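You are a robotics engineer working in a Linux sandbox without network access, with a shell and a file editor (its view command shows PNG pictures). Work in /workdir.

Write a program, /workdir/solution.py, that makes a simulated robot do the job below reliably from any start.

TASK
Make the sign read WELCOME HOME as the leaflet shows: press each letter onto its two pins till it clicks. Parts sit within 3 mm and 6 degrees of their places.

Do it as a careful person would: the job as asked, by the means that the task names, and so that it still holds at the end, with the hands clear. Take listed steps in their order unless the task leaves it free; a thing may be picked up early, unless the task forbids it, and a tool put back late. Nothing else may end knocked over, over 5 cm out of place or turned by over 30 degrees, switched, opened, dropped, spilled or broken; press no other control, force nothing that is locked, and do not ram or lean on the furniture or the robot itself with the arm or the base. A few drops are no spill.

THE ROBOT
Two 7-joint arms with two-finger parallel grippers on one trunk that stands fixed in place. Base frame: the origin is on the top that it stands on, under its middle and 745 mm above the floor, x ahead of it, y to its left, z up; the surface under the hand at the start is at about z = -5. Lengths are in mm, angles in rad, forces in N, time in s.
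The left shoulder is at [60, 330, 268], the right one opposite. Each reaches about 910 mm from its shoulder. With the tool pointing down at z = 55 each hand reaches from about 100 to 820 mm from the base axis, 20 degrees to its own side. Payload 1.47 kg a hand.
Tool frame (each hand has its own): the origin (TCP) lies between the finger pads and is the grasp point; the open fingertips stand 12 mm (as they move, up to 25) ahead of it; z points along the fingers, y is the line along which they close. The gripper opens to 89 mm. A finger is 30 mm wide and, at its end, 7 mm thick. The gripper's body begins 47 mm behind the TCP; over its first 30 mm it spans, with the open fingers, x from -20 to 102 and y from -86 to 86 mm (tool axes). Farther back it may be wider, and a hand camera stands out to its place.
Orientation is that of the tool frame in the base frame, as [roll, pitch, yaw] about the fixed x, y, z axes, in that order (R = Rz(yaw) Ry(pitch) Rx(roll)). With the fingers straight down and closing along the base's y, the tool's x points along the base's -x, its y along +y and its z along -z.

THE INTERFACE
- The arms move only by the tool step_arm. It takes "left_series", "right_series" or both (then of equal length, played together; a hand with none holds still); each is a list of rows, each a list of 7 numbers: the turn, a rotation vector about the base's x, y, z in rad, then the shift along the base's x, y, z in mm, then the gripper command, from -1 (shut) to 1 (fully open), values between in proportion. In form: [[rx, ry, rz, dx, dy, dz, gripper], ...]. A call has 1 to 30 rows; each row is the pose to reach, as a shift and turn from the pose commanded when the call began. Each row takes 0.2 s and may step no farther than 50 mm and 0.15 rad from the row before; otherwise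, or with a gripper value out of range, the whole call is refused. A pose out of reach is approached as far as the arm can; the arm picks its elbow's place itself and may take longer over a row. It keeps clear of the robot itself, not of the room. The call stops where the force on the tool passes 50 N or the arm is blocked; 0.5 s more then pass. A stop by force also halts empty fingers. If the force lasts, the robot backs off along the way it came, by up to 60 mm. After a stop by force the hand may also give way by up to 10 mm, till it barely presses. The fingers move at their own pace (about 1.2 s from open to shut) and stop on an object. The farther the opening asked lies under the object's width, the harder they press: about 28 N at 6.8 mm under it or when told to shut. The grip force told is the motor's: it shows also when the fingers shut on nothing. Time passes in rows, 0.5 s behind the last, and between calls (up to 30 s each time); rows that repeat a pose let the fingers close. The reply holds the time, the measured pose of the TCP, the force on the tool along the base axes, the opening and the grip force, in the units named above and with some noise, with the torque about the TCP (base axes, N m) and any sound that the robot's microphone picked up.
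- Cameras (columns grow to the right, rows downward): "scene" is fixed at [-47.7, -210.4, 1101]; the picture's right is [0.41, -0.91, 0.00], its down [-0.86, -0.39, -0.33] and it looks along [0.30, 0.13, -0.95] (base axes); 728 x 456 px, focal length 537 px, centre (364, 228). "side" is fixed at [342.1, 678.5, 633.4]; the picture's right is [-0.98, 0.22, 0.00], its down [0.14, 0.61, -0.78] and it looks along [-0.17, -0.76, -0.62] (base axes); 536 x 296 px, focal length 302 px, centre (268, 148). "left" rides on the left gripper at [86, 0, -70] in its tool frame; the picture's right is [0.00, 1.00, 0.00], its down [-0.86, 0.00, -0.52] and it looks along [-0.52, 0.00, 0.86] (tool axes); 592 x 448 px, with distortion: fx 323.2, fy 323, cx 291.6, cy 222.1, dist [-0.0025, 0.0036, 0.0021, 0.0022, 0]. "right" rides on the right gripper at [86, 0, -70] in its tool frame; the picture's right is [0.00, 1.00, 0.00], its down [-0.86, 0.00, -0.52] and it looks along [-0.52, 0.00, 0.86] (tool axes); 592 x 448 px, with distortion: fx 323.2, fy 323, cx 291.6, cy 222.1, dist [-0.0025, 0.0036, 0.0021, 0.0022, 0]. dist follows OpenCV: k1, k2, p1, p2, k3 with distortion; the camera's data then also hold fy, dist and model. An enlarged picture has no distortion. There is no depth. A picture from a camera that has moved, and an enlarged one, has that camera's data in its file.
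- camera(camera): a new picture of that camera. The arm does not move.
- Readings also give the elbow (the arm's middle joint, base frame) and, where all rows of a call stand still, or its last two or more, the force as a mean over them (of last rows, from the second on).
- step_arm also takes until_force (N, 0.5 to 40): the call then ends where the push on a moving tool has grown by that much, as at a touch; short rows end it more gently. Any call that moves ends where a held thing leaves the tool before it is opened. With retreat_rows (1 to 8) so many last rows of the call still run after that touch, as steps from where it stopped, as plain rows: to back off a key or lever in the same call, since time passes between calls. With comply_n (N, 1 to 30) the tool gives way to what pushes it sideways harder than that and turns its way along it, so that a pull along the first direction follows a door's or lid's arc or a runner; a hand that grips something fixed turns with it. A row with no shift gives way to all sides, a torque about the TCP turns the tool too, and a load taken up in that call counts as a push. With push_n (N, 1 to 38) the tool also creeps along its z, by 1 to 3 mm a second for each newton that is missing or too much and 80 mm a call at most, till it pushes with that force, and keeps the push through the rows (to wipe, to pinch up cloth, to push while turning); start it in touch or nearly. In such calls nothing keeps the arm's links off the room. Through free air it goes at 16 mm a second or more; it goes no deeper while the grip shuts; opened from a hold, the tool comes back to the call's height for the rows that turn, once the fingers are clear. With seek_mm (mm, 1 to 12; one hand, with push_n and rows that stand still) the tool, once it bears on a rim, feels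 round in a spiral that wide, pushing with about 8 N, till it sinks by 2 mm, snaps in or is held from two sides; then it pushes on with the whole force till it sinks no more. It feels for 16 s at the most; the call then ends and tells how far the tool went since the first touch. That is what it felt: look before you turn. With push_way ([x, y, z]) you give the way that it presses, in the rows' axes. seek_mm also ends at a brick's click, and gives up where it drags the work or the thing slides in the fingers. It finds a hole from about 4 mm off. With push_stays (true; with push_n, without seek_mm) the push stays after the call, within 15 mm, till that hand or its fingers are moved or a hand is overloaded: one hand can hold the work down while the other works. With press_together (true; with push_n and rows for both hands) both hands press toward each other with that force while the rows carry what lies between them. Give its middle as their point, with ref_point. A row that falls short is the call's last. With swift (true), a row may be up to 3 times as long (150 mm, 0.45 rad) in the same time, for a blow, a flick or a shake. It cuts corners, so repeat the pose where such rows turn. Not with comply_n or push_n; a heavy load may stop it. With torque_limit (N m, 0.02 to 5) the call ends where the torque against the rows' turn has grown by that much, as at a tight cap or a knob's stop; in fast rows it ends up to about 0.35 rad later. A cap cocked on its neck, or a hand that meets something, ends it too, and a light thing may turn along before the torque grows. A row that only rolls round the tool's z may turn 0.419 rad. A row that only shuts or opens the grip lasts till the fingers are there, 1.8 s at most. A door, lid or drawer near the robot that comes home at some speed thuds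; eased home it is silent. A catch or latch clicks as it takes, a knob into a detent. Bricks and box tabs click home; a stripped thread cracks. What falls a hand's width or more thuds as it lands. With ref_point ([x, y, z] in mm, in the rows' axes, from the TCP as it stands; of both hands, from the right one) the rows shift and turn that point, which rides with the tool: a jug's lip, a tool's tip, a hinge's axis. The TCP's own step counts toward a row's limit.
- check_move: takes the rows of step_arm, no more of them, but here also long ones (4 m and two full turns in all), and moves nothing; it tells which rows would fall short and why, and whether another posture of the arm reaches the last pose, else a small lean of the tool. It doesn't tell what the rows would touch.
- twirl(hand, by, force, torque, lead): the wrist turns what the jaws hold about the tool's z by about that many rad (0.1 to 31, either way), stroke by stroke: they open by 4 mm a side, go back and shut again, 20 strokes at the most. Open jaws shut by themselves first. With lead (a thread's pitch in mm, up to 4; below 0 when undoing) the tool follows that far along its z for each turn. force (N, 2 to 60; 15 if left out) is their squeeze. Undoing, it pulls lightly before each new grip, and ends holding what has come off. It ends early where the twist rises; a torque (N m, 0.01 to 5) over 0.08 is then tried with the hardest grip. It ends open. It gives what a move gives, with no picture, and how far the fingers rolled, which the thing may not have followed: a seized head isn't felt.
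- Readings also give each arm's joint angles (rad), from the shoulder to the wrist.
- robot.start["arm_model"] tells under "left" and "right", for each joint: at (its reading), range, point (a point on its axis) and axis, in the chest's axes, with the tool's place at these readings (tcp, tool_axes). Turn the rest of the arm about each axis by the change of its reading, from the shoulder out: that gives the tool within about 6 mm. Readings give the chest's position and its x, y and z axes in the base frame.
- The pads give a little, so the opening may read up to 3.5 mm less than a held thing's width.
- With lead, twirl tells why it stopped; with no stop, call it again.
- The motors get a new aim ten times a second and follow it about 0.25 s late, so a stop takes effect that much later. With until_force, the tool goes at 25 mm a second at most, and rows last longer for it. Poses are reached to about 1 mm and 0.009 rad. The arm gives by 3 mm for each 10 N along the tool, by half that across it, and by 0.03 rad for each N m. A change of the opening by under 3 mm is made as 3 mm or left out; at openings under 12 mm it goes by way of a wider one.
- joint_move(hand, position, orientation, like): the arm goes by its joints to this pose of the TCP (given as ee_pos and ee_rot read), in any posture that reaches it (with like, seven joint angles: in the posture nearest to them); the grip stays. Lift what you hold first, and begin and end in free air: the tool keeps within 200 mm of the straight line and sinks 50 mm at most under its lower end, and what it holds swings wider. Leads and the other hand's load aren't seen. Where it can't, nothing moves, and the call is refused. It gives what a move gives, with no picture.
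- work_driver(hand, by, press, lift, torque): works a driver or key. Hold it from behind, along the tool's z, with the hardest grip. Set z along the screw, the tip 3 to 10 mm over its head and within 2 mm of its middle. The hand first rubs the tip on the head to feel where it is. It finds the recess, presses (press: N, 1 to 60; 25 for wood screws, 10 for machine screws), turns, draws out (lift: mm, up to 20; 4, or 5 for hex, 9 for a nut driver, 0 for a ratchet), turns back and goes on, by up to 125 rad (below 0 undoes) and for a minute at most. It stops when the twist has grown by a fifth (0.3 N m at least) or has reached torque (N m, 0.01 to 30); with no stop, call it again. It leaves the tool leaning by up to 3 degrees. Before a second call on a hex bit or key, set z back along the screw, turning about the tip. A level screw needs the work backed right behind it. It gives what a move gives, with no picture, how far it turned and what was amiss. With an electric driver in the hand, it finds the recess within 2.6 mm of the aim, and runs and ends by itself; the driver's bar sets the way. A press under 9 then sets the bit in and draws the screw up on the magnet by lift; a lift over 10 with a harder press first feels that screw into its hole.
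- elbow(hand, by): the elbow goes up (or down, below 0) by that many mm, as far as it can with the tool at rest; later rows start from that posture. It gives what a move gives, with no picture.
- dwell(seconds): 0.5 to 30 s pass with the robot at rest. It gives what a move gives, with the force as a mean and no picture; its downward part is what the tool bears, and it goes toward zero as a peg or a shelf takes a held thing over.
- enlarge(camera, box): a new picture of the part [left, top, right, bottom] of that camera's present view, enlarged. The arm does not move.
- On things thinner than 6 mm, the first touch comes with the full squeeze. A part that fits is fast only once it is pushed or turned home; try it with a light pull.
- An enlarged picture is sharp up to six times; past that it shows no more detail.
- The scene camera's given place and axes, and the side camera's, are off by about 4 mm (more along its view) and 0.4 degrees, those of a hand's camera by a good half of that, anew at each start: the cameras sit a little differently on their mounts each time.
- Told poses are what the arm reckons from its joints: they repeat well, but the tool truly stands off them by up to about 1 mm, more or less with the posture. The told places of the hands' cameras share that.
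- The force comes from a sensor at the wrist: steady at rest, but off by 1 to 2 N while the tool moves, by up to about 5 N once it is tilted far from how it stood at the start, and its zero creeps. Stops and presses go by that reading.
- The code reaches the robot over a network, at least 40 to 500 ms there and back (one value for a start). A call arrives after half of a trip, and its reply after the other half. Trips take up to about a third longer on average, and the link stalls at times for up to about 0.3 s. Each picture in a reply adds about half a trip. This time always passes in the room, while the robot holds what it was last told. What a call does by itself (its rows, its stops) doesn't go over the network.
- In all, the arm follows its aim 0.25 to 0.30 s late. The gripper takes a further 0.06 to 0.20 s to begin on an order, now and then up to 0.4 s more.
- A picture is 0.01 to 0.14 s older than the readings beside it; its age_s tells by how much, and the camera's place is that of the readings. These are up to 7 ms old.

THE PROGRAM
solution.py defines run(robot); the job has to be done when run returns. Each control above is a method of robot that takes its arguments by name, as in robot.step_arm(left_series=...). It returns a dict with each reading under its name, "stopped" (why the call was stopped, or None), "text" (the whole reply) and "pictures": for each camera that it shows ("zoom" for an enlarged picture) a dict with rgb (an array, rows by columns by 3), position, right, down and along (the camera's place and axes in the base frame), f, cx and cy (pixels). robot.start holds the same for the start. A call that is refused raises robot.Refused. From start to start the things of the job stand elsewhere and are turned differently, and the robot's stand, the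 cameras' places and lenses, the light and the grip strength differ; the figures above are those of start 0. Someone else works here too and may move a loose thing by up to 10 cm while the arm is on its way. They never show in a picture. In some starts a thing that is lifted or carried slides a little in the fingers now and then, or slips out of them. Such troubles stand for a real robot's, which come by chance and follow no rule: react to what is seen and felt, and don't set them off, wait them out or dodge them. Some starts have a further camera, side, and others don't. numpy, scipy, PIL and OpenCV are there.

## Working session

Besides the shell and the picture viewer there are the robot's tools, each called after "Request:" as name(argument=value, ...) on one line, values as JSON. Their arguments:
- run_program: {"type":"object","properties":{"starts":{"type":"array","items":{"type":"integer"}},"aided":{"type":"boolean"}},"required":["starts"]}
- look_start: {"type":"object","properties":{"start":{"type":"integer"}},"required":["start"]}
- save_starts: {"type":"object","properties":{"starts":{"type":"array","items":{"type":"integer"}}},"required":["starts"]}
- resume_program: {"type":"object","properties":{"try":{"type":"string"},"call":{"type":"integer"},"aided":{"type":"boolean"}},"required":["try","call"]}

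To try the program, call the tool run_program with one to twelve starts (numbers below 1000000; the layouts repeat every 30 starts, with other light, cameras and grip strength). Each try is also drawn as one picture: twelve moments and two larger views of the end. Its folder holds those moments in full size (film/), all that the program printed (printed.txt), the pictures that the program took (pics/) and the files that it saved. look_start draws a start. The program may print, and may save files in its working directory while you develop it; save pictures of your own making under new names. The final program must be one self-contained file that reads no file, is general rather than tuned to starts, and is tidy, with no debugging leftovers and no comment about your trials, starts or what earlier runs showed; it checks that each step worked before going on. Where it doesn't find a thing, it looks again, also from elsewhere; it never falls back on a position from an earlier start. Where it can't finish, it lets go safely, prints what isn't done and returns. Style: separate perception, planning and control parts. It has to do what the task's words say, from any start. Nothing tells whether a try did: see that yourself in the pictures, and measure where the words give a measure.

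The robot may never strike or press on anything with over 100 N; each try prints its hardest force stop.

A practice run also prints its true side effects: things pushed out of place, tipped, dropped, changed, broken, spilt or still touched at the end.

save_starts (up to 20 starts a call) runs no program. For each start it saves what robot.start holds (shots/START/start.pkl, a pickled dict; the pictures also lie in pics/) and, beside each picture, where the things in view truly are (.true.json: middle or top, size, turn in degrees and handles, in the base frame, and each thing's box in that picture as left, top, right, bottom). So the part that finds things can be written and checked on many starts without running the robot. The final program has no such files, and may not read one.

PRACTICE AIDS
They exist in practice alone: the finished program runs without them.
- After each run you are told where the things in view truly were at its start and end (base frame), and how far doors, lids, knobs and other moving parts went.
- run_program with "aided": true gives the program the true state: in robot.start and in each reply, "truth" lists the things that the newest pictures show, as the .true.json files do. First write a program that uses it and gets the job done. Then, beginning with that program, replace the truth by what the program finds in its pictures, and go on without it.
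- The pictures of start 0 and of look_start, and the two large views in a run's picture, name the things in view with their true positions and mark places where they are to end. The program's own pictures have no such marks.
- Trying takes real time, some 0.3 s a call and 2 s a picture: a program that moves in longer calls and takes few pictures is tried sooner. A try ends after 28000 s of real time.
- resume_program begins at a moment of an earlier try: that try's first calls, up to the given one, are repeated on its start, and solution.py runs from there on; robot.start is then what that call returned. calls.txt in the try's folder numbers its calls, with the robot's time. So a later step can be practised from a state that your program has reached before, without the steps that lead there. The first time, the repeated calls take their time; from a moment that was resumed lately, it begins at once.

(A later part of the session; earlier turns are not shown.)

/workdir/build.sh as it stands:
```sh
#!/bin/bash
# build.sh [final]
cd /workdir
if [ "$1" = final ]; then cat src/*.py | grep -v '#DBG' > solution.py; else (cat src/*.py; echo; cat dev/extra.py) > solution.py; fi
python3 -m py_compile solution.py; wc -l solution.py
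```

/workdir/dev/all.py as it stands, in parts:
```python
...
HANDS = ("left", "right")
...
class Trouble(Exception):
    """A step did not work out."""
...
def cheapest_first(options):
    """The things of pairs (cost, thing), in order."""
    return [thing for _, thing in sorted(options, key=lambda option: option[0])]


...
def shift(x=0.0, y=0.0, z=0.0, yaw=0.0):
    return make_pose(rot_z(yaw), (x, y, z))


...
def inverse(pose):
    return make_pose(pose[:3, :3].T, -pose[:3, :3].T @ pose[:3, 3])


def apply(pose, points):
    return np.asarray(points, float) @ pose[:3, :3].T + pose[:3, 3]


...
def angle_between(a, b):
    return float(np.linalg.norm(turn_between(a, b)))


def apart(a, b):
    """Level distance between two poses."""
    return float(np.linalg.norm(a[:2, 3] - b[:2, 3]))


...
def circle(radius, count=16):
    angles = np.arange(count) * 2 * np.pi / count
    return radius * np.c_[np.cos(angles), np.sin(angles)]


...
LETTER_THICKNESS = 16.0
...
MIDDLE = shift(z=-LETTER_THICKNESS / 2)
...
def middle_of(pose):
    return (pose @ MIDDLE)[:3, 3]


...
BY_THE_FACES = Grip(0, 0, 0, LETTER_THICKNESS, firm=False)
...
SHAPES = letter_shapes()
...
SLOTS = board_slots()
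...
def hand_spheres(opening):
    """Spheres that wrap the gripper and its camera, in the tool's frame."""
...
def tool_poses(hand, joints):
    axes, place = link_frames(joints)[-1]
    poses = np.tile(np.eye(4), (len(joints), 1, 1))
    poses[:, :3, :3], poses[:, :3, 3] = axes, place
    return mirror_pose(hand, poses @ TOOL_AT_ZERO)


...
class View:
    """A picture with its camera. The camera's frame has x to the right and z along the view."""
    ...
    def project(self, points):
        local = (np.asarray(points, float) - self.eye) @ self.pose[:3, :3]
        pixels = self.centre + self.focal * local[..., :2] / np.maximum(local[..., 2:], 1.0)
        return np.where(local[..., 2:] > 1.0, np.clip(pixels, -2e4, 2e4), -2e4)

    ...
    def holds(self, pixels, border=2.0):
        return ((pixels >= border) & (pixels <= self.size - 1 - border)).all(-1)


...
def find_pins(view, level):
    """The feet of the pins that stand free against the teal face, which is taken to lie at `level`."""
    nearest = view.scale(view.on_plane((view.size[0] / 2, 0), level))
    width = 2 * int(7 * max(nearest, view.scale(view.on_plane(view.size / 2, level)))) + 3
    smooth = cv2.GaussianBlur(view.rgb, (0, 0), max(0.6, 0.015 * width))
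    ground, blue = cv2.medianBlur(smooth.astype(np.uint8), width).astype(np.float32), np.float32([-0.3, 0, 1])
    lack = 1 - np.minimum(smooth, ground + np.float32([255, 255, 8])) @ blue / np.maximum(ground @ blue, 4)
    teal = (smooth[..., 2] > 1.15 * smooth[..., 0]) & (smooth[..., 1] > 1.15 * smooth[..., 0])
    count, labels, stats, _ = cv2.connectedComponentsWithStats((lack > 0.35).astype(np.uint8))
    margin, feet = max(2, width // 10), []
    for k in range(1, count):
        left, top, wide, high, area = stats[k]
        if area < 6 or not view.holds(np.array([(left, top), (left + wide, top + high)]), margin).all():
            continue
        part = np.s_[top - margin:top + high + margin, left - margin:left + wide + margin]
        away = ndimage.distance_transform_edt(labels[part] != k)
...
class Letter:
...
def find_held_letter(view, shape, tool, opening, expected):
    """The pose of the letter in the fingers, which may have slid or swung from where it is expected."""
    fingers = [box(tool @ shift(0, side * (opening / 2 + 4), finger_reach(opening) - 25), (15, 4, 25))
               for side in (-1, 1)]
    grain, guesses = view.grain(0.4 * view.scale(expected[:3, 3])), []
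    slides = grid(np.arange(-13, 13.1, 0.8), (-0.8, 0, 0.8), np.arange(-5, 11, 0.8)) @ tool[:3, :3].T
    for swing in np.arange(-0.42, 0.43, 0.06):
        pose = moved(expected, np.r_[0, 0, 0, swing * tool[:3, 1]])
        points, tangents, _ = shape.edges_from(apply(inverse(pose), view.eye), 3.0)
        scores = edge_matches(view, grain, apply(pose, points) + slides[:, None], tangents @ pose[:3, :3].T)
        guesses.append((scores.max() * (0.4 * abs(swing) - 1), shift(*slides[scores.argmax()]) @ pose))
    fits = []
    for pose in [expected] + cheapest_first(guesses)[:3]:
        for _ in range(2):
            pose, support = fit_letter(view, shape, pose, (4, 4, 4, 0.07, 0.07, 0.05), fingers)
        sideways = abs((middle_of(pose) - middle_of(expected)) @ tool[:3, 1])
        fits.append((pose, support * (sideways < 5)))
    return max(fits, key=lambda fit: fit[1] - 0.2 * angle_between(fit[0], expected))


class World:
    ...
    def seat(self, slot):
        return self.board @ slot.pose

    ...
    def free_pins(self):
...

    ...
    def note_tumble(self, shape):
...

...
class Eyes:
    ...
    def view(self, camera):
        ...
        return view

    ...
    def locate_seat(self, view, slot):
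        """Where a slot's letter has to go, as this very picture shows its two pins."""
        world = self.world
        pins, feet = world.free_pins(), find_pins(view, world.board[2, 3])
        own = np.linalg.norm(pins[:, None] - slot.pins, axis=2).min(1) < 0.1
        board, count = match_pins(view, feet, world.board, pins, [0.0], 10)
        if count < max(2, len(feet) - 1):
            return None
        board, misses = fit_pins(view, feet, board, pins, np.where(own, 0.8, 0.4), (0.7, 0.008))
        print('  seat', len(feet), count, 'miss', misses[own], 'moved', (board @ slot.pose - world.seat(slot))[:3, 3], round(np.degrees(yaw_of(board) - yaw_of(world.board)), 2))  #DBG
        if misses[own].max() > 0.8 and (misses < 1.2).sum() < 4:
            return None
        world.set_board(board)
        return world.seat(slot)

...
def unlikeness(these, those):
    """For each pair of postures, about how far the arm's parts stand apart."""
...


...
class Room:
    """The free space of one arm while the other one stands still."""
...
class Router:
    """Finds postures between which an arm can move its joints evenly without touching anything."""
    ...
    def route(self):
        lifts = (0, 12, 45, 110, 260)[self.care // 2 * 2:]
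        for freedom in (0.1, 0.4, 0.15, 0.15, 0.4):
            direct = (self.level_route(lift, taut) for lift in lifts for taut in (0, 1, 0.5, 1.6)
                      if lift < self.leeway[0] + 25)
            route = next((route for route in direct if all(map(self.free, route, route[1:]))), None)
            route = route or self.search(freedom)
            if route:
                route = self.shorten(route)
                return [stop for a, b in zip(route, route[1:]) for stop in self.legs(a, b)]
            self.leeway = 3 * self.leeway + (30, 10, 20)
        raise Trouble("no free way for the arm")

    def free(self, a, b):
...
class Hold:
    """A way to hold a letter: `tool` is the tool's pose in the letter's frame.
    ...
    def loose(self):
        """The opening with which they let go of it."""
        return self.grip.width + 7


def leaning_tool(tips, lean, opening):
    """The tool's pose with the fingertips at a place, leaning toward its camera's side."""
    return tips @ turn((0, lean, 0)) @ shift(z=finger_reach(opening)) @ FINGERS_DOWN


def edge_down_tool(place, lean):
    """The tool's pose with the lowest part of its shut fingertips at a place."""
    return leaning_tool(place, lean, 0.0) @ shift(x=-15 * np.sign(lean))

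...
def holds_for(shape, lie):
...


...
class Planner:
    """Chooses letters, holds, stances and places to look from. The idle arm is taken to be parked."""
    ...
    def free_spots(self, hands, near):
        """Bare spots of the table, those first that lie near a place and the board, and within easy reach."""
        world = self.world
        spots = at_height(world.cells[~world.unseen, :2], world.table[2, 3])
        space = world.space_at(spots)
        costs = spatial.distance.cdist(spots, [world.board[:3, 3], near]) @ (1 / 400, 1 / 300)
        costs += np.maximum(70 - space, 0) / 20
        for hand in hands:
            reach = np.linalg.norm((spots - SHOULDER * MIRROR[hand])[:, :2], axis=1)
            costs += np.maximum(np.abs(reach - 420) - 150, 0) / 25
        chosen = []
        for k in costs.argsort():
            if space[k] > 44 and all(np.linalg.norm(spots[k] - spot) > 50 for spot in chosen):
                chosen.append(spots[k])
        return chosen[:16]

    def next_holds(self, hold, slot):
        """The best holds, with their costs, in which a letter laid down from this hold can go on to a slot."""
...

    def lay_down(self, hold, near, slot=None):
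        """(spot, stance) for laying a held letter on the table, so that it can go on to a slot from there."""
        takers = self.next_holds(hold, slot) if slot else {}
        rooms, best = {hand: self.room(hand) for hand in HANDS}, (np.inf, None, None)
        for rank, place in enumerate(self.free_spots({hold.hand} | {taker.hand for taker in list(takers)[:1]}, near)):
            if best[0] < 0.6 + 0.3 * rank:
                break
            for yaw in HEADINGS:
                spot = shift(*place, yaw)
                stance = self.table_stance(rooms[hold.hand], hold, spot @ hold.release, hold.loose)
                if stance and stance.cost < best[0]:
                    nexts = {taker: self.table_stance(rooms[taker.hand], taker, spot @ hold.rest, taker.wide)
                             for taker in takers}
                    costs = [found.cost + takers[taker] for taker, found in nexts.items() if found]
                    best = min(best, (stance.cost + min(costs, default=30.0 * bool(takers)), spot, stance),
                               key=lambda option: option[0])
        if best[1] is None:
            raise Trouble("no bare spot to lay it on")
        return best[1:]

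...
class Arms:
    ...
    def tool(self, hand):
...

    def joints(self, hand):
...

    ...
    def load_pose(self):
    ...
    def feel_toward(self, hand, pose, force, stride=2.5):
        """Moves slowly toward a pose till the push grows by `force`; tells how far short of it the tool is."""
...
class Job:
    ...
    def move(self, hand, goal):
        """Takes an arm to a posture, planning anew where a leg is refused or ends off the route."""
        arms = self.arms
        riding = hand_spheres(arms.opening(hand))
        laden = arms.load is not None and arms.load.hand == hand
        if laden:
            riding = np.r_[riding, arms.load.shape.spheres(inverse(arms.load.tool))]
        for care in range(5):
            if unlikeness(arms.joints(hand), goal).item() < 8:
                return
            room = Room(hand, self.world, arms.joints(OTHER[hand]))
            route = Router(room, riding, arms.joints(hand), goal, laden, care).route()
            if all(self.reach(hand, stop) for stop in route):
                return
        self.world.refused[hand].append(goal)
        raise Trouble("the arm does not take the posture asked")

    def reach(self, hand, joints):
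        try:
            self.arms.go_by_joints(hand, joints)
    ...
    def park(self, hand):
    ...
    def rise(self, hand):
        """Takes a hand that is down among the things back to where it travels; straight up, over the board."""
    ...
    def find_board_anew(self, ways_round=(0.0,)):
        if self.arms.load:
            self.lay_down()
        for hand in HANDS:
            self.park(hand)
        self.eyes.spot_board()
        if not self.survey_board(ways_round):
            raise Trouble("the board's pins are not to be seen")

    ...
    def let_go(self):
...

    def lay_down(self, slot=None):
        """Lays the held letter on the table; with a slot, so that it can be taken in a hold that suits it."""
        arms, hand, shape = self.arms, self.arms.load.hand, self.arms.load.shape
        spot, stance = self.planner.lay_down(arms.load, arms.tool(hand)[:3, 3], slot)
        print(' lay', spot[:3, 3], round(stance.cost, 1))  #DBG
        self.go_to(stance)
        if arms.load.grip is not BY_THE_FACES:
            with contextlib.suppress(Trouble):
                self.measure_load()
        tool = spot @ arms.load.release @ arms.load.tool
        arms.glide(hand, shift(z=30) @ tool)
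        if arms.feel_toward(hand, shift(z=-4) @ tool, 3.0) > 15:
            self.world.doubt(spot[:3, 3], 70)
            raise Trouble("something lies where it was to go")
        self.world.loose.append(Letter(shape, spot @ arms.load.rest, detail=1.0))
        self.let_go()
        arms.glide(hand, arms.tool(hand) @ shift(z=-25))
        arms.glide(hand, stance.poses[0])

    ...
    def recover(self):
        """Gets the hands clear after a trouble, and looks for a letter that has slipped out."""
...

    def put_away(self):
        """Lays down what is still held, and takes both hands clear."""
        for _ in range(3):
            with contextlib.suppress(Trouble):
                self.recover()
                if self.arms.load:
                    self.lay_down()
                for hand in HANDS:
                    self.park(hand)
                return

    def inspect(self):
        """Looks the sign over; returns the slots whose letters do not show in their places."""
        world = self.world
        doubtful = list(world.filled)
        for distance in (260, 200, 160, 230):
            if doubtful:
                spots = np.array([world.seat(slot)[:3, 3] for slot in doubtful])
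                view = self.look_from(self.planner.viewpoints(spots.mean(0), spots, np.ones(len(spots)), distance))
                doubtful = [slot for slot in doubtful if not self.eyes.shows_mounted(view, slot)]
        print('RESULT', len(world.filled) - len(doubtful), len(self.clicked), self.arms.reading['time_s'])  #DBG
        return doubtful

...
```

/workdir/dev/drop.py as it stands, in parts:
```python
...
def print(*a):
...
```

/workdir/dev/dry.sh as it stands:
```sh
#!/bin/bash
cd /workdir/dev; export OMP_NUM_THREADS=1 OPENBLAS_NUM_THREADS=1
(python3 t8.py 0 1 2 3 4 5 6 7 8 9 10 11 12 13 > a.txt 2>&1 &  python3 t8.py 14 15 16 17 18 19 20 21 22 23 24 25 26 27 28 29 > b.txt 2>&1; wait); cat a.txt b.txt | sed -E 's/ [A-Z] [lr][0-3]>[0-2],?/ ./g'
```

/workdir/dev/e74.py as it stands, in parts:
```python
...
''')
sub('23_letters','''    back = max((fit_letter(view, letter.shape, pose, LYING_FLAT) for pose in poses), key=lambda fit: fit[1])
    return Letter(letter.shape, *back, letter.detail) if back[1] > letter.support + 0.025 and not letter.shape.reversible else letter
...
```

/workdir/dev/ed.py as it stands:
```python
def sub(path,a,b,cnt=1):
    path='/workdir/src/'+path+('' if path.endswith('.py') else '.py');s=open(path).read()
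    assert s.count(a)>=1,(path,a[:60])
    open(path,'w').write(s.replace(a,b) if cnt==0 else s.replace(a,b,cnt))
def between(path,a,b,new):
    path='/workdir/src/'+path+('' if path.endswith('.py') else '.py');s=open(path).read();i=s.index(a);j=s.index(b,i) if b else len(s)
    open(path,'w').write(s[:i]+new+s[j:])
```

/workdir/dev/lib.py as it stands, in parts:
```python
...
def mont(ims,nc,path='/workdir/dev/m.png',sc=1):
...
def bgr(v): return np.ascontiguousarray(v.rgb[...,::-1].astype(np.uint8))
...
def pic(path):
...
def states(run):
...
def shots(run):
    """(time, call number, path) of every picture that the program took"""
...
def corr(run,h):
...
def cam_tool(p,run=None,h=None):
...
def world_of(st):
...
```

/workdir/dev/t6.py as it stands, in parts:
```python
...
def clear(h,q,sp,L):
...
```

```bash
cd /workdir/dev && cat > e75.py <<'EOF'
from ed import *
sub('22_pins','teal = (smooth[..., 2] > 1.15 * smooth[..., 0]) & (smooth[..., 1] > 1.15 * smooth[..., 0])','teal = smooth[..., 1] * smooth[..., 2] > 1.08 * smooth[..., 0] ** 2')
EOF
python3 e75.py; cat > t43.py <<'EOF'
from lib import *
# own pins found in every mounting picture?
for run in sorted(os.listdir('../runs')):
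    if not any(run.startswith(a) for a in sys.argv[1:]): continue
    S=states(run);out=[];N=0
    for t,n,f in [s for s in shots(run) if s[2].endswith('zoom')]:
        st=[s for s in S if s['t']<t][-1]
        if not st['load']: continue
        p=pic(f);h=st['load'][1];v=View(p,correction=corr(run,h));w=world_of(st);T=cam_tool(p,run,h)
        slot=next(s for s in SLOTS if s not in w.filled);own=apply(w.board,slot.pins);u=v.project(own)
        if not(v.holds(u).all() and apart(T,w.seat(slot))<110 and (T@inverse(st['load'][3])-w.seat(slot))[2,3]>20): continue
        feet=find_pins(v,w.board[2,3]);N+=1
        d=spatial.distance.cdist(own,feet).min(1,initial=99);x=(spatial.distance.cdist(feet,apply(w.board,w.free_pins())).min(1)>9).sum()
        if d.max()>9 or x: out.append(f'{t:.0f}:{(d<9).sum()}+{x}')
    if out: print(run,N,*out,flush=True)
EOF
(OMP_NUM_THREADS=1 python3 t43.py 027 018 & OMP_NUM_THREADS=1 python3 t43.py 017 019; wait)
```

```text
017_start1 5 410:1+0 466:0+0
017_start13 11 329:2+1
018_start10 11 1328:0+0
017_start24 15 500:0+0
017_start25 20 658:2+2 682:2+2 706:2+2
027_start211 11 182:2+1 232:2+1
017_start9 24 414:2+1 417:2+1 420:2+1 931:0+2 1184:2+1 1186:2+1 1190:2+1 1377:0+2 1392:0+2 1405:0+2 1472:0+2 1490:0+2 1507:0+2
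```

```bash
cd /workdir/dev && cat > t44.py <<'EOF'
from lib import *
ims=[]
for a in sys.argv[1:]:
    run,t0=a.split(':');S=states(run)
    t,n,f=min([s for s in shots(run) if s[2].endswith('zoom')],key=lambda s:abs(s[0]-float(t0)))
    st=[s for s in S if s['t']<t][-1];v=View(pic(f),correction=corr(run,st['load'][1]));w=world_of(st);im=bgr(v)
    for u in v.project(find_pins(v,w.board[2,3])): cv2.circle(im,u.astype(int),12,(0,0,255),1)
    for u in v.project(apply(w.board,w.free_pins())): cv2.circle(im,u.astype(int),2,(0,255,0),-1)
    ims.append(im[:330])
mont(ims,3,sc=.7)
EOF
python3 t44.py 017_start25:658 027_start211:182 017_start1:410 018_start10:1328 017_start24:500 017_start13:329
```

```text
(no output)
```

View /workdir/dev/m.png

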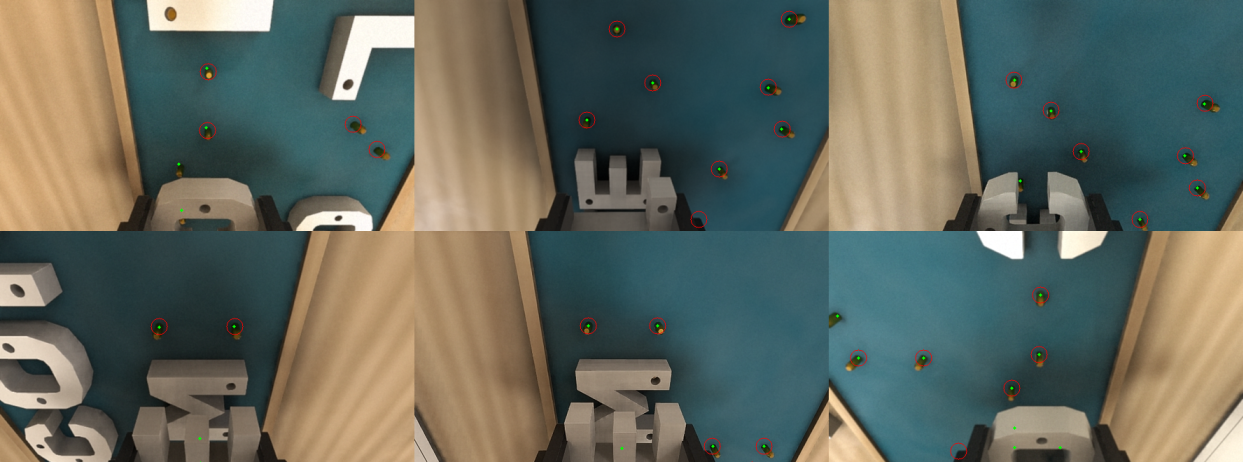

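```bash
cd /workdir/dev && cat > e76.py <<'EOF'
from ed import *
sub('22_pins','''    teal = smooth[..., 1] * smooth[..., 2] > 1.08 * smooth[..., 0] ** 2
''','''    tint = np.log(smooth + 2) @ np.float32([-2, 1, 1])
    teal = tint > max(0.07, 0.25 * np.percentile(tint, 90))
''')
sub('23_letters','''        sideways = abs((middle_of(pose) - middle_of(expected)) @ tool[:3, 1])
        fits.append((pose, support * (sideways < 5)))
    return max(fits, key=lambda fit: fit[1] - 0.2 * angle_between(fit[0], expected))
''','''        slide, eye_height = middle_of(pose) - middle_of(expected), abs(apply(inverse(pose @ MIDDLE), view.eye)[2])
        support *= abs(slide @ tool[:3, 1]) < 5 and eye_height > 1.2 * LETTER_THICKNESS
        surprise = 0.2 * angle_between(pose, expected) + 0.004 * np.linalg.norm(slide)
        fits.append((surprise - support, (pose, support)))
    return cheapest_first(fits)[0]
''')
EOF
python3 e76.py; (OMP_NUM_THREADS=1 python3 t43.py 027 & OMP_NUM_THREADS=1 python3 t43.py 019 025_start10 025_start12; wait); cat ../runs/0{19,25,27}*/log.txt | grep "^  held" | tr -d '[]' | awk '{d=sqrt($3*$3+$4*$4+$5*$5); a=sqrt($6*$6+$7*$7+$8*$8); if(d>6||a>7||$2<0.85) print $2,$3,$4,$5,"|",$6,$7,$8}' | column -c 200
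```

```text
025_start101 13 1281:0+0 2056:0+0
025_start106 13 117:1+0 1842:1+0
025_start123 3 193:1+0 396:0+0bash: column: command not found
```

```bash
cd /workdir; cat runs/0{19,25,27}*/log.txt | grep "^  held" | tr -d '[]' | awk '{d=sqrt($3*$3+$4*$4+$5*$5); a=sqrt($6*$6+$7*$7+$8*$8); n++; if(d>7||a>8||$2<0.8) printf "%s %.0f %.0f %.0f | %.0f %.0f %.0f;  ", $2,$3,$4,$5,$6,$7,$8} END{print n}'; for s in 212 215 218; do grep -v "   jm\|^left_\|^right_\|^chest" runs/027_start$s/log.txt | grep -B3 -A3 "did not get hold" | cut -c1-130; echo; done; grep -B7 -A8 "no free way" runs/027_start219/log.txt | cut -c1-130
```

```text
0.97 1 0 -8 | 1 -1 -1;  0.65 -0 -0 -6 | 2 3 -1;  0.72 -0 -1 -6 | 3 4 -1;  0.69 -0 -0 -6 | 2 4 -1;  0.99 -0 0 -8 | 0 0 -0;  0.97 3 -0 -6 | 0 9 1;  0.79 0 3 9 | 16 -0 1;  1.0 -3 -0 -7 | -0 2 -0;  0.75 -1 0 -1 | -0 1 -0;  0.75 -1 0 -1 | -0 1 -0;  0.76 -1 0 -1 | -0 1 -0;  0.76 -0 0 -1 | 0 0 0;  0.84 2 -5 -8 | 17 0 -2;  0.79 2 -0 -11 | -0 6 -0;  0.57 -2 0 -1 | -1 0 0;  1.0 -0 0 -7 | -0 0 0;  0.99 -7 0 11 | -0 -10 -2;  0.77 -0 -0 1 | 0 0 0;  0.92 0 -0 -10 | -0 -2 0;  904
 pick [ 474.62 -548.7    11.31] -37 right 0 lie 1 lean 0.0 play 14.0 cost 0.0 0.1
  seen [ 489.67 -552.62    4.96] 1.0 0.003
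  grip -49.4 22.5 F [-0.4, -0.2, 0.2] off [0.31 0.06 0.16]
E (2w): the fingers did not get hold of it. 123.4
 pick [ 489.67 -552.62    4.96] -37 right 0 lie 1 lean 0.0 play 14.0 cost 0.0 1.9
 pick [ 408.89 -556.27    6.45] -23 right 0 lie 1 lean 0.0 play 14.0 cost 0.0 2.1
  seen [ 408.31 -556.72    5.41] 1.0 0.002

 pick [341.3  381.91  11.32] 131 left 0 lie 1 lean 0.0 play 14.0 cost 0.0 0.8
  seen [340.78 383.67  10.87] 1.0 0.006
  grip -49.4 21.3 F [-0.4, -0.1, -0.3] off [-0.11  0.61 -0.21]
C (4w): the fingers did not get hold of it. 183.5
 pick [340.78 383.67  10.87] 130 left 0 lie 1 lean 0.0 play 14.0 cost 0.0 0.8
 search C 109 [ 489.4  -221.63   11.  ]
 pick [327.03 308.62  11.82] 130 right 0 lie 1 lean 0.0 play 14.0 cost 0.0 0.0

left joints allow a turn about the tool's z of: [2.269, -5.236]
head pan, tilt: [-0.339, 1.094]
stopped in row 7 (left hand): the force on the tool changed by as much as was asked; the commanded pose now lies on the row's line
E (2w): the fingers did not get hold of it. 105.3
 pick [ 461.9  -460.26    8.32] -90 right 0 lie 1 lean 0.0 play 14.0 cost 0.0 0.1
  seen [ 463.34 -462.86    5.11] 1.0 0.004
  grip 0.5 27.3 F [-0.1, -0.2, -0.1] off [ 0.92 -0.18 -0.27]

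 pick [103.36  46.13   5.22] -44 left 0 lie 1 lean 0.5 play 14.0 cost 4.5 2.5
   jm right [ 398. -291.  218.] [ 0.02 -0.28  0.04  2.33  0.1   1.27  0.19] off 2.0 dq 1.22 t 436.3
   jm right [ 151. -563.  300.] [-1.2  -0.81  0.    2.49  0.    1.46 -0.  ] off 9.0 dq 1.22 t 439.3
   jm left [132.  18.  72.] [ 0.29  0.22  0.93  2.38  0.06  1.09 -2.7 ] off 2.0 dq 2.69 t 443.3
  seen [103.43  46.95   5.34] 1.0 0.002
  grip 0.6 27.2 F [0.9, 0.1, 0.8] off [0.23 0.13 0.94]
 lay [-163.27   96.81  -10.21] 1.5
O (2h): no free way for the arm. 452.9
 lay [-163.27   96.81  -10.21] 1.5
  REFUSED [ 0.27  0.21  0.94  2.38  0.07  1.09 -2.71] [ 0.91 -1.3   0.88  2.93 -0.37  1.48 -0.95] 0.29793553002352746 the robot re
   jm left [ 16. 129. 399.] [ 0.83 -0.81  0.49  2.06  0.26  2.04  0.07] off 1.0 dq 2.77 t 504.1
   jm left [ 14. 209. 330.] [ 1.16 -0.84  0.67  2.32  0.02  2.1  -0.55] off 3.0 dq 0.61 t 505.7
   jm left [-127.  110.  291.] [ 1.93 -0.5   0.5   2.28 -0.14  1.55  0.3 ] off 8.0 dq 0.84 t 507.5
   jm left [-369.  231.  225.] [ 2.7  -0.15  0.33  2.24 -0.29  0.99  1.15] off 1.0 dq 0.87 t 509.6
   jm left [-203.   97.   72.] [ 2.65  0.2  -0.08  2.29 -0.28  1.11  2.75] off 4.0 dq 1.6 t 512.2
  held 0.99 [-1.26 -0.15  0.35] [ 0.32 -0.28  0.25] w 50.0
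```

```bash
cd /workdir/dev && cat > e77.py <<'EOF'
from ed import *
sub('30_plan','''        return self.grip.width + 7

''','''        return self.grip.width + 7

    @functools.cached_property
    def touchdown(self):
        """The pose `release`, raised as far as the hand needs if the letter has slid in it."""
        spheres = hand_spheres(self.loose)
        heights = apply(self.release @ self.tool, spheres[:, :3])[:, 2] - spheres[:, 3]
        margins = np.where(spheres[:, 3] < 10, Room.FINGER_MARGIN, Room.LINK_MARGIN)
        return shift(z=max(0.0, (margins - heights).max() + 0.3)) @ self.release

''')
sub('30_plan','hold, spot @ hold.release, hold.loose)','hold, spot @ hold.touchdown, hold.loose)')
sub('50_task','tool = spot @ arms.load.release @ arms.load.tool','tool = spot @ arms.load.touchdown @ arms.load.tool')
sub('50_task','''            route = Router(room, riding, arms.joints(hand), goal, laden, care).route()
            if all(self.reach(hand, stop) for stop in route):
                return
        self.world.refused[hand].append(goal)
        raise Trouble("the arm does not take the posture asked")
''','''            route = Router(room, riding, arms.joints(hand), goal, laden, care).route()
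            if not route:
                break
            if all(self.reach(hand, stop) for stop in route):
                return
        self.world.refused[hand].append(goal)
        raise Trouble("the arm finds no way to a posture")
''')
sub('30_plan','''        raise Trouble("no free way for the arm")
''','''        return None
''')
sub('50_task','''                if self.arms.load:
                    self.put_away()
''','''                if self.arms.load:
                    self.put_away()
                if self.arms.load:
                    raise Trouble("a letter could not be laid down")
''')
between('50_task','    def put_away(self):','    def inspect(','''    def put_away(self):
        """Lays down what is still held, in the end right where it is, and takes both hands clear."""
        for release in 3 * [self.lay_down] + 2 * [self.set_down]:
            with contextlib.suppress(Trouble):
                self.recover()
                if self.arms.load:
                    release()
                for hand in HANDS:
                    self.park(hand)
                return

''')
sub('50_task','''    def lay_down(self, slot=None):''','''    def set_down(self):
        """Lowers the held letter onto whatever is under it."""
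        arms, load = self.arms, self.arms.load
        height = middle_of(arms.load_pose())[2] - self.world.table[2, 3]
        arms.feel_toward(load.hand, shift(z=-height) @ arms.tool(load.hand), 3.0)
        self.world.loose.append(Letter(load.shape, arms.load_pose()))
        self.world.note_tumble(load.shape)
        self.let_go()
        self.rise(load.hand)

    def lay_down(self, slot=None):''')
EOF
python3 e77.py; cat > t45.py <<'EOF'
from lib import *
print('max touchdown lift',sorted({(round((h.touchdown-h.release)[2,3],1),lie) for s in SHAPES.values() for lie in (1,0,-1) for h in holds_for(s,lie)})[-6:])
for run,t0,k in (('027_start219',453,8),('027_start217',428.8,7)):
    S=states(run);st=[s for s in S if s['t']<t0][-1];w=world_of(st);p=Planner(w,S[0]['q']);l=st['load']
    H=Hold(SHAPES[l[0]],l[1],(SHAPES[l[0]].grips+[BY_THE_FACES])[l[2]],*l[3:]);near=tool_poses(l[1],st['q'][l[1]][None])[0][:3,3]
    tk=p.next_holds(H,SLOTS[k]);print([t.hand for t in tk],np.array(p.free_spots({H.hand,list(tk)[0].hand},near))[:,:2].round().tolist())
    spot,s=p.lay_down(H,near,SLOTS[k]);print(spot[:3,3],s.cost,s.joints,unlikeness(st['q'][l[1]],s.joints))
EOF
python3 t45.py
```

```text
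max touchdown lift [(np.float64(0.0), -1), (np.float64(0.0), 0), (np.float64(0.0), 1)]
['left', 'left', 'left', 'left'] [[70.0, 73.0], [-80.0, -31.0], [-102.0, -95.0], [327.0, 283.0], [-143.0, -9.0], [-124.0, -158.0], [-165.0, -73.0], [-163.0, 97.0], [-185.0, 33.0], [-207.0, -30.0], [-227.0, 76.0], [-249.0, 13.0], [134.0, 94.0], [-60.0, -138.0], [283.0, 198.0], [-187.0, -136.0]]
[-163.27   96.81  -10.21] 1.4890304076394072 [ 2.65  0.2  -0.08  2.29 -0.28  1.11  2.75] [[615.44]]
['right', 'right', 'right', 'right'] [[150.0, -60.0], [150.0, 0.0], [90.0, -90.0], [240.0, -209.0], [150.0, -120.0], [420.0, -179.0], [90.0, -150.0], [180.0, -180.0], [0.0, -150.0], [420.0, -239.0], [271.0, -269.0], [331.0, -299.0], [480.0, -239.0], [391.0, -299.0], [211.0, -270.0], [540.0, -209.0]]
[ 390.59 -299.14   -6.93] 5.512184647701124 [ 1.67  0.7  -0.56  1.99 -0.01 -0.06 -2.55] [[360.05]]
```

```bash
cd /workdir/dev && cat > e78.py <<'EOF'
from ed import *
sub('30_plan','''        costs += np.maximum(70 - space, 0) / 20
''','''        to_mast, ahead = np.linalg.norm(spots, axis=1), spots[:, 0]
        costs += np.maximum([(70 - space) / 20, (150 - to_mast) / 25, (60 - ahead) / 60], 0).sum(0)
''')
EOF
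python3 e78.py; python3 t45.py | tail -4; ./dry.sh | cut -c1-150; cd ..; ./build.sh
```

```text
['left', 'left', 'left', 'left'] [[327.0, 283.0], [134.0, 94.0], [283.0, 198.0], [240.0, 156.0], [70.0, 73.0], [285.0, 325.0], [263.0, 262.0], [-102.0, -137.0], [220.0, 220.0], [257.0, -290.0], [-123.0, -73.0], [-143.0, -9.0], [243.0, 368.0], [28.0, 158.0], [-166.0, -115.0], [-163.0, 97.0]]
[133.7   93.65 -10.21] 2.224973331100495 [-0.24  0.19  1.34  2.48 -0.03  1.09 -2.78] [[83.77]]
['right', 'right', 'right', 'right'] [[150.0, -60.0], [150.0, 0.0], [240.0, -209.0], [150.0, -120.0], [90.0, -90.0], [420.0, -179.0], [90.0, -150.0], [180.0, -180.0], [420.0, -239.0], [271.0, -269.0], [331.0, -299.0], [30.0, -150.0], [480.0, -239.0], [391.0, -299.0], [211.0, -270.0], [540.0, -209.0]]
[ 390.59 -299.14   -6.93] 5.512184647701124 [ 1.67  0.7  -0.56  1.99 -0.01 -0.06 -2.55] [[360.05]]
0 36s route 5s rrt 4 legs 73 | v22, W r3/h5.5_LAY0 r0>0, . . . . . E r1/h2.3>2, . O r2/h5.3_LAY0 l1>0, . E r1/h2.3_LAY0 r1/h1.5>3
1 38s route 6s rrt 4 legs 70 | v22, . . . . O l0>3, M l0_LAY0 l0/h1.5>2, E l2/h3.8_LAY0 l0>5, . . M l9>0, E l8/h5.3_LAY0 l0>0
2 29s route 5s rrt 3 legs 86 | v22, [z77 e90 t0.6 n5], W r5/h3.2>0, . L l0/h1.5>0, C l8>0, . . . . . . E l2/h3.8_LAY0 r0>0
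3 36s route 6s rrt 4 legs 91 | v22, W r5/h7.5_LAY1 l0>0, . L r3/h3.8_LAY0 l0>0, C l3/h1.5>1, . . . H l3/h3.8_LAY1 r0>0, O l5/h2.7>0, [z76 e155 t0.7 n5
4 26s route 3s rrt 1 legs 55 | v22, . E r0/h1.5>0, . . . . E r1/h2.3>1, . O l2/h3.0_LAY0 l0>0, . E l2/h3.0_LAY0 l0>0
5 21s route 3s rrt 3 legs 91 | v22, . . L r0/h1.5>0, . . . . . O r8>0, M r7>0, .
6 24s route 3s rrt 1 legs 57 | v22, . . L l5>0, C l0/h1.5>0, . . . . O r3/h4.5_LAY1 l0>0, . .
7 44s route 6s rrt 5 legs 76 | v22, W r5>0, [z85 e229 t0.7 n4], E l2/h4.5_LAY1 l0>1, . . . . [z87 e35 t0.5 n2], E l2/h5.3_LAY0 l1>0, [z85 e280 t0.6 n8
8 28s route 3s rrt 3 legs 45 | v22, W r3/h5.0_LAY1 l0>1, . L r2/h1.5>1, . . . . . O r3/h2.3>1, . .
9 35s route 5s rrt 5 legs 59 | v22, . . . C l5/h1.5>0, . . . H l5>0, O r1/h4.5_LAY2 l2>0, M l2/h3.0_LAY2 l2>0, E r6>1
10 29s route 3s rrt 1 legs 74 | v22, . . . . O l1/h1.5>0, . . H l8>1, O r2/h3.8_LAY0 l0>0, M l2/h2.5>0, E r2/h3.8_LAY0 l0>0
11 38s route 4s rrt 1 legs 94 | v22, . . . . . . E r1/h1.5>3, . O r3/h3.0_LAY1 r1/h1.5>2, M r1/h2.5>7, E r2/h3.0_LAY0 r0>12
12 23s route 3s rrt 3 legs 80 | v22, . . . . O r7>0, . . . O l8>0, . E l0/h1.5>0
13 52s route 9s rrt 6 legs 121 | v22, . E r2/h3.8_LAY1 r0>0, L l1/h1.5>0, C l9>0, O r1/h1.5>0, M r3/h2.5>1, E l3/h3.0_LAY1 l0>0, . O-hidden, M r6/h2.5
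14 26s route 3s rrt 1 legs 72 | v22, W r8>0, . . . . . . . O r4/h3.0_LAY1 l0>0, . .
15 24s route 3s rrt 1 legs 48 | v22, . . . . . . . H l2/h5.3_LAY1 l0>0, . . E r2/h1.5>3
16 32s route 3s rrt 2 legs 67 | v22, . . . . . . E r3/h1.5>0, . O r2/h3.0_LAY1 l1>0, . E l10>0
17 33s route 4s rrt 2 legs 69 | v22, . . . . O l2/h3.0_LAY0 r0>0, . . H l2/h3.0_LAY1 l0>0, O r5/h5.3_LAY0 l0>0, . E l2/h5.3_LAY0 r0>0
18 26s route 3s rrt 3 legs 81 | v22, . . . C l2/h3.8_LAY0 l0>0, . . E l7>0, . O r4>0, M l2/h2.5>0, [z80 e166 t0.7 n4], E r3/h3.0_LAY1 l0>0
19 23s route 4s rrt 3 legs 55 | v22, . . . . . . . [z85 e236 t0.7 n3], . . M l2/h2.5>0, [z85 e83 t0.7 n4], E l6/h1.5>0
20 24s route 3s rrt 2 legs 83 | v22, W r7>0, . . . O l3/h1.5>0, . . H r4>0, O r4/h1.5>1, M l7>0, E l0/h2.3>1
21 25s route 5s rrt 3 legs 73 | v22, [z81 e203 t0.6 n10], W r7>0, . . [z72 e123 t0.6 n5], C l1/h1.5>0, . . . . . . [z78 e107 t0.8 n5], E r5/h4.5_LAY1 
22 20s route 2s rrt 1 legs 51 | v22, . . . . . . . . O r3/h1.5>0, . E l1/h2.3>1
23 28s route 4s rrt 3 legs 71 | v22, . . . . . . . H l3/h2.3>1, O l1/h1.5>0, M r2/h3.0_LAY0 l0>0, E r8>0
24 34s route 5s rrt 4 legs 77 | v22, [z92 e150 t0.7 n12], W r7>0, . . . . M r2/h1.5>1, E l4/h3.0_LAY1 l0>0, . . M l8/h1.5>1, E-hidden
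25 27s route 3s rrt 4 legs 123 | v22, W r3>9, E r0/h2.3>3, L r0/h1.5>2, . . M l5>0, . . O l7>0, M r7>1, .
26 28s route 4s rrt 2 legs 70 | v22, W r7>0, . L r2/h1.5>1, . . . . . O r0/h1.5>0, M r3/h4.0_LAY1 l1>0, .
27 28s route 3s rrt 2 legs 53 | v22, . . . . . . . . . . E l2/h3.8_LAY0 l0>0
28 33s route 5s rrt 1 legs 79 | v22, . . . C l2/h4.5_LAY2 r0>0, . . E l3/h2.3>1, . . M r6/h4.5_LAY0 l0>0, E r2/h3.8_LAY1 l0>0
29 23s route 3s rrt 2 legs 88 | v22, W r7>0, . . C l7>0, . . . . . . .
2488 solution.py
```

```bash
cd /workdir && ./build.sh && grep -c "touchdown\|to_mast\|set_down" solution.py && ls runs | tail -3 && df -h /workdir | tail -1
```

```text
2488 solution.py
7
027_start219
027_start220
027_start221
/dev/vda        252G  4.0G   78G   5% /
```

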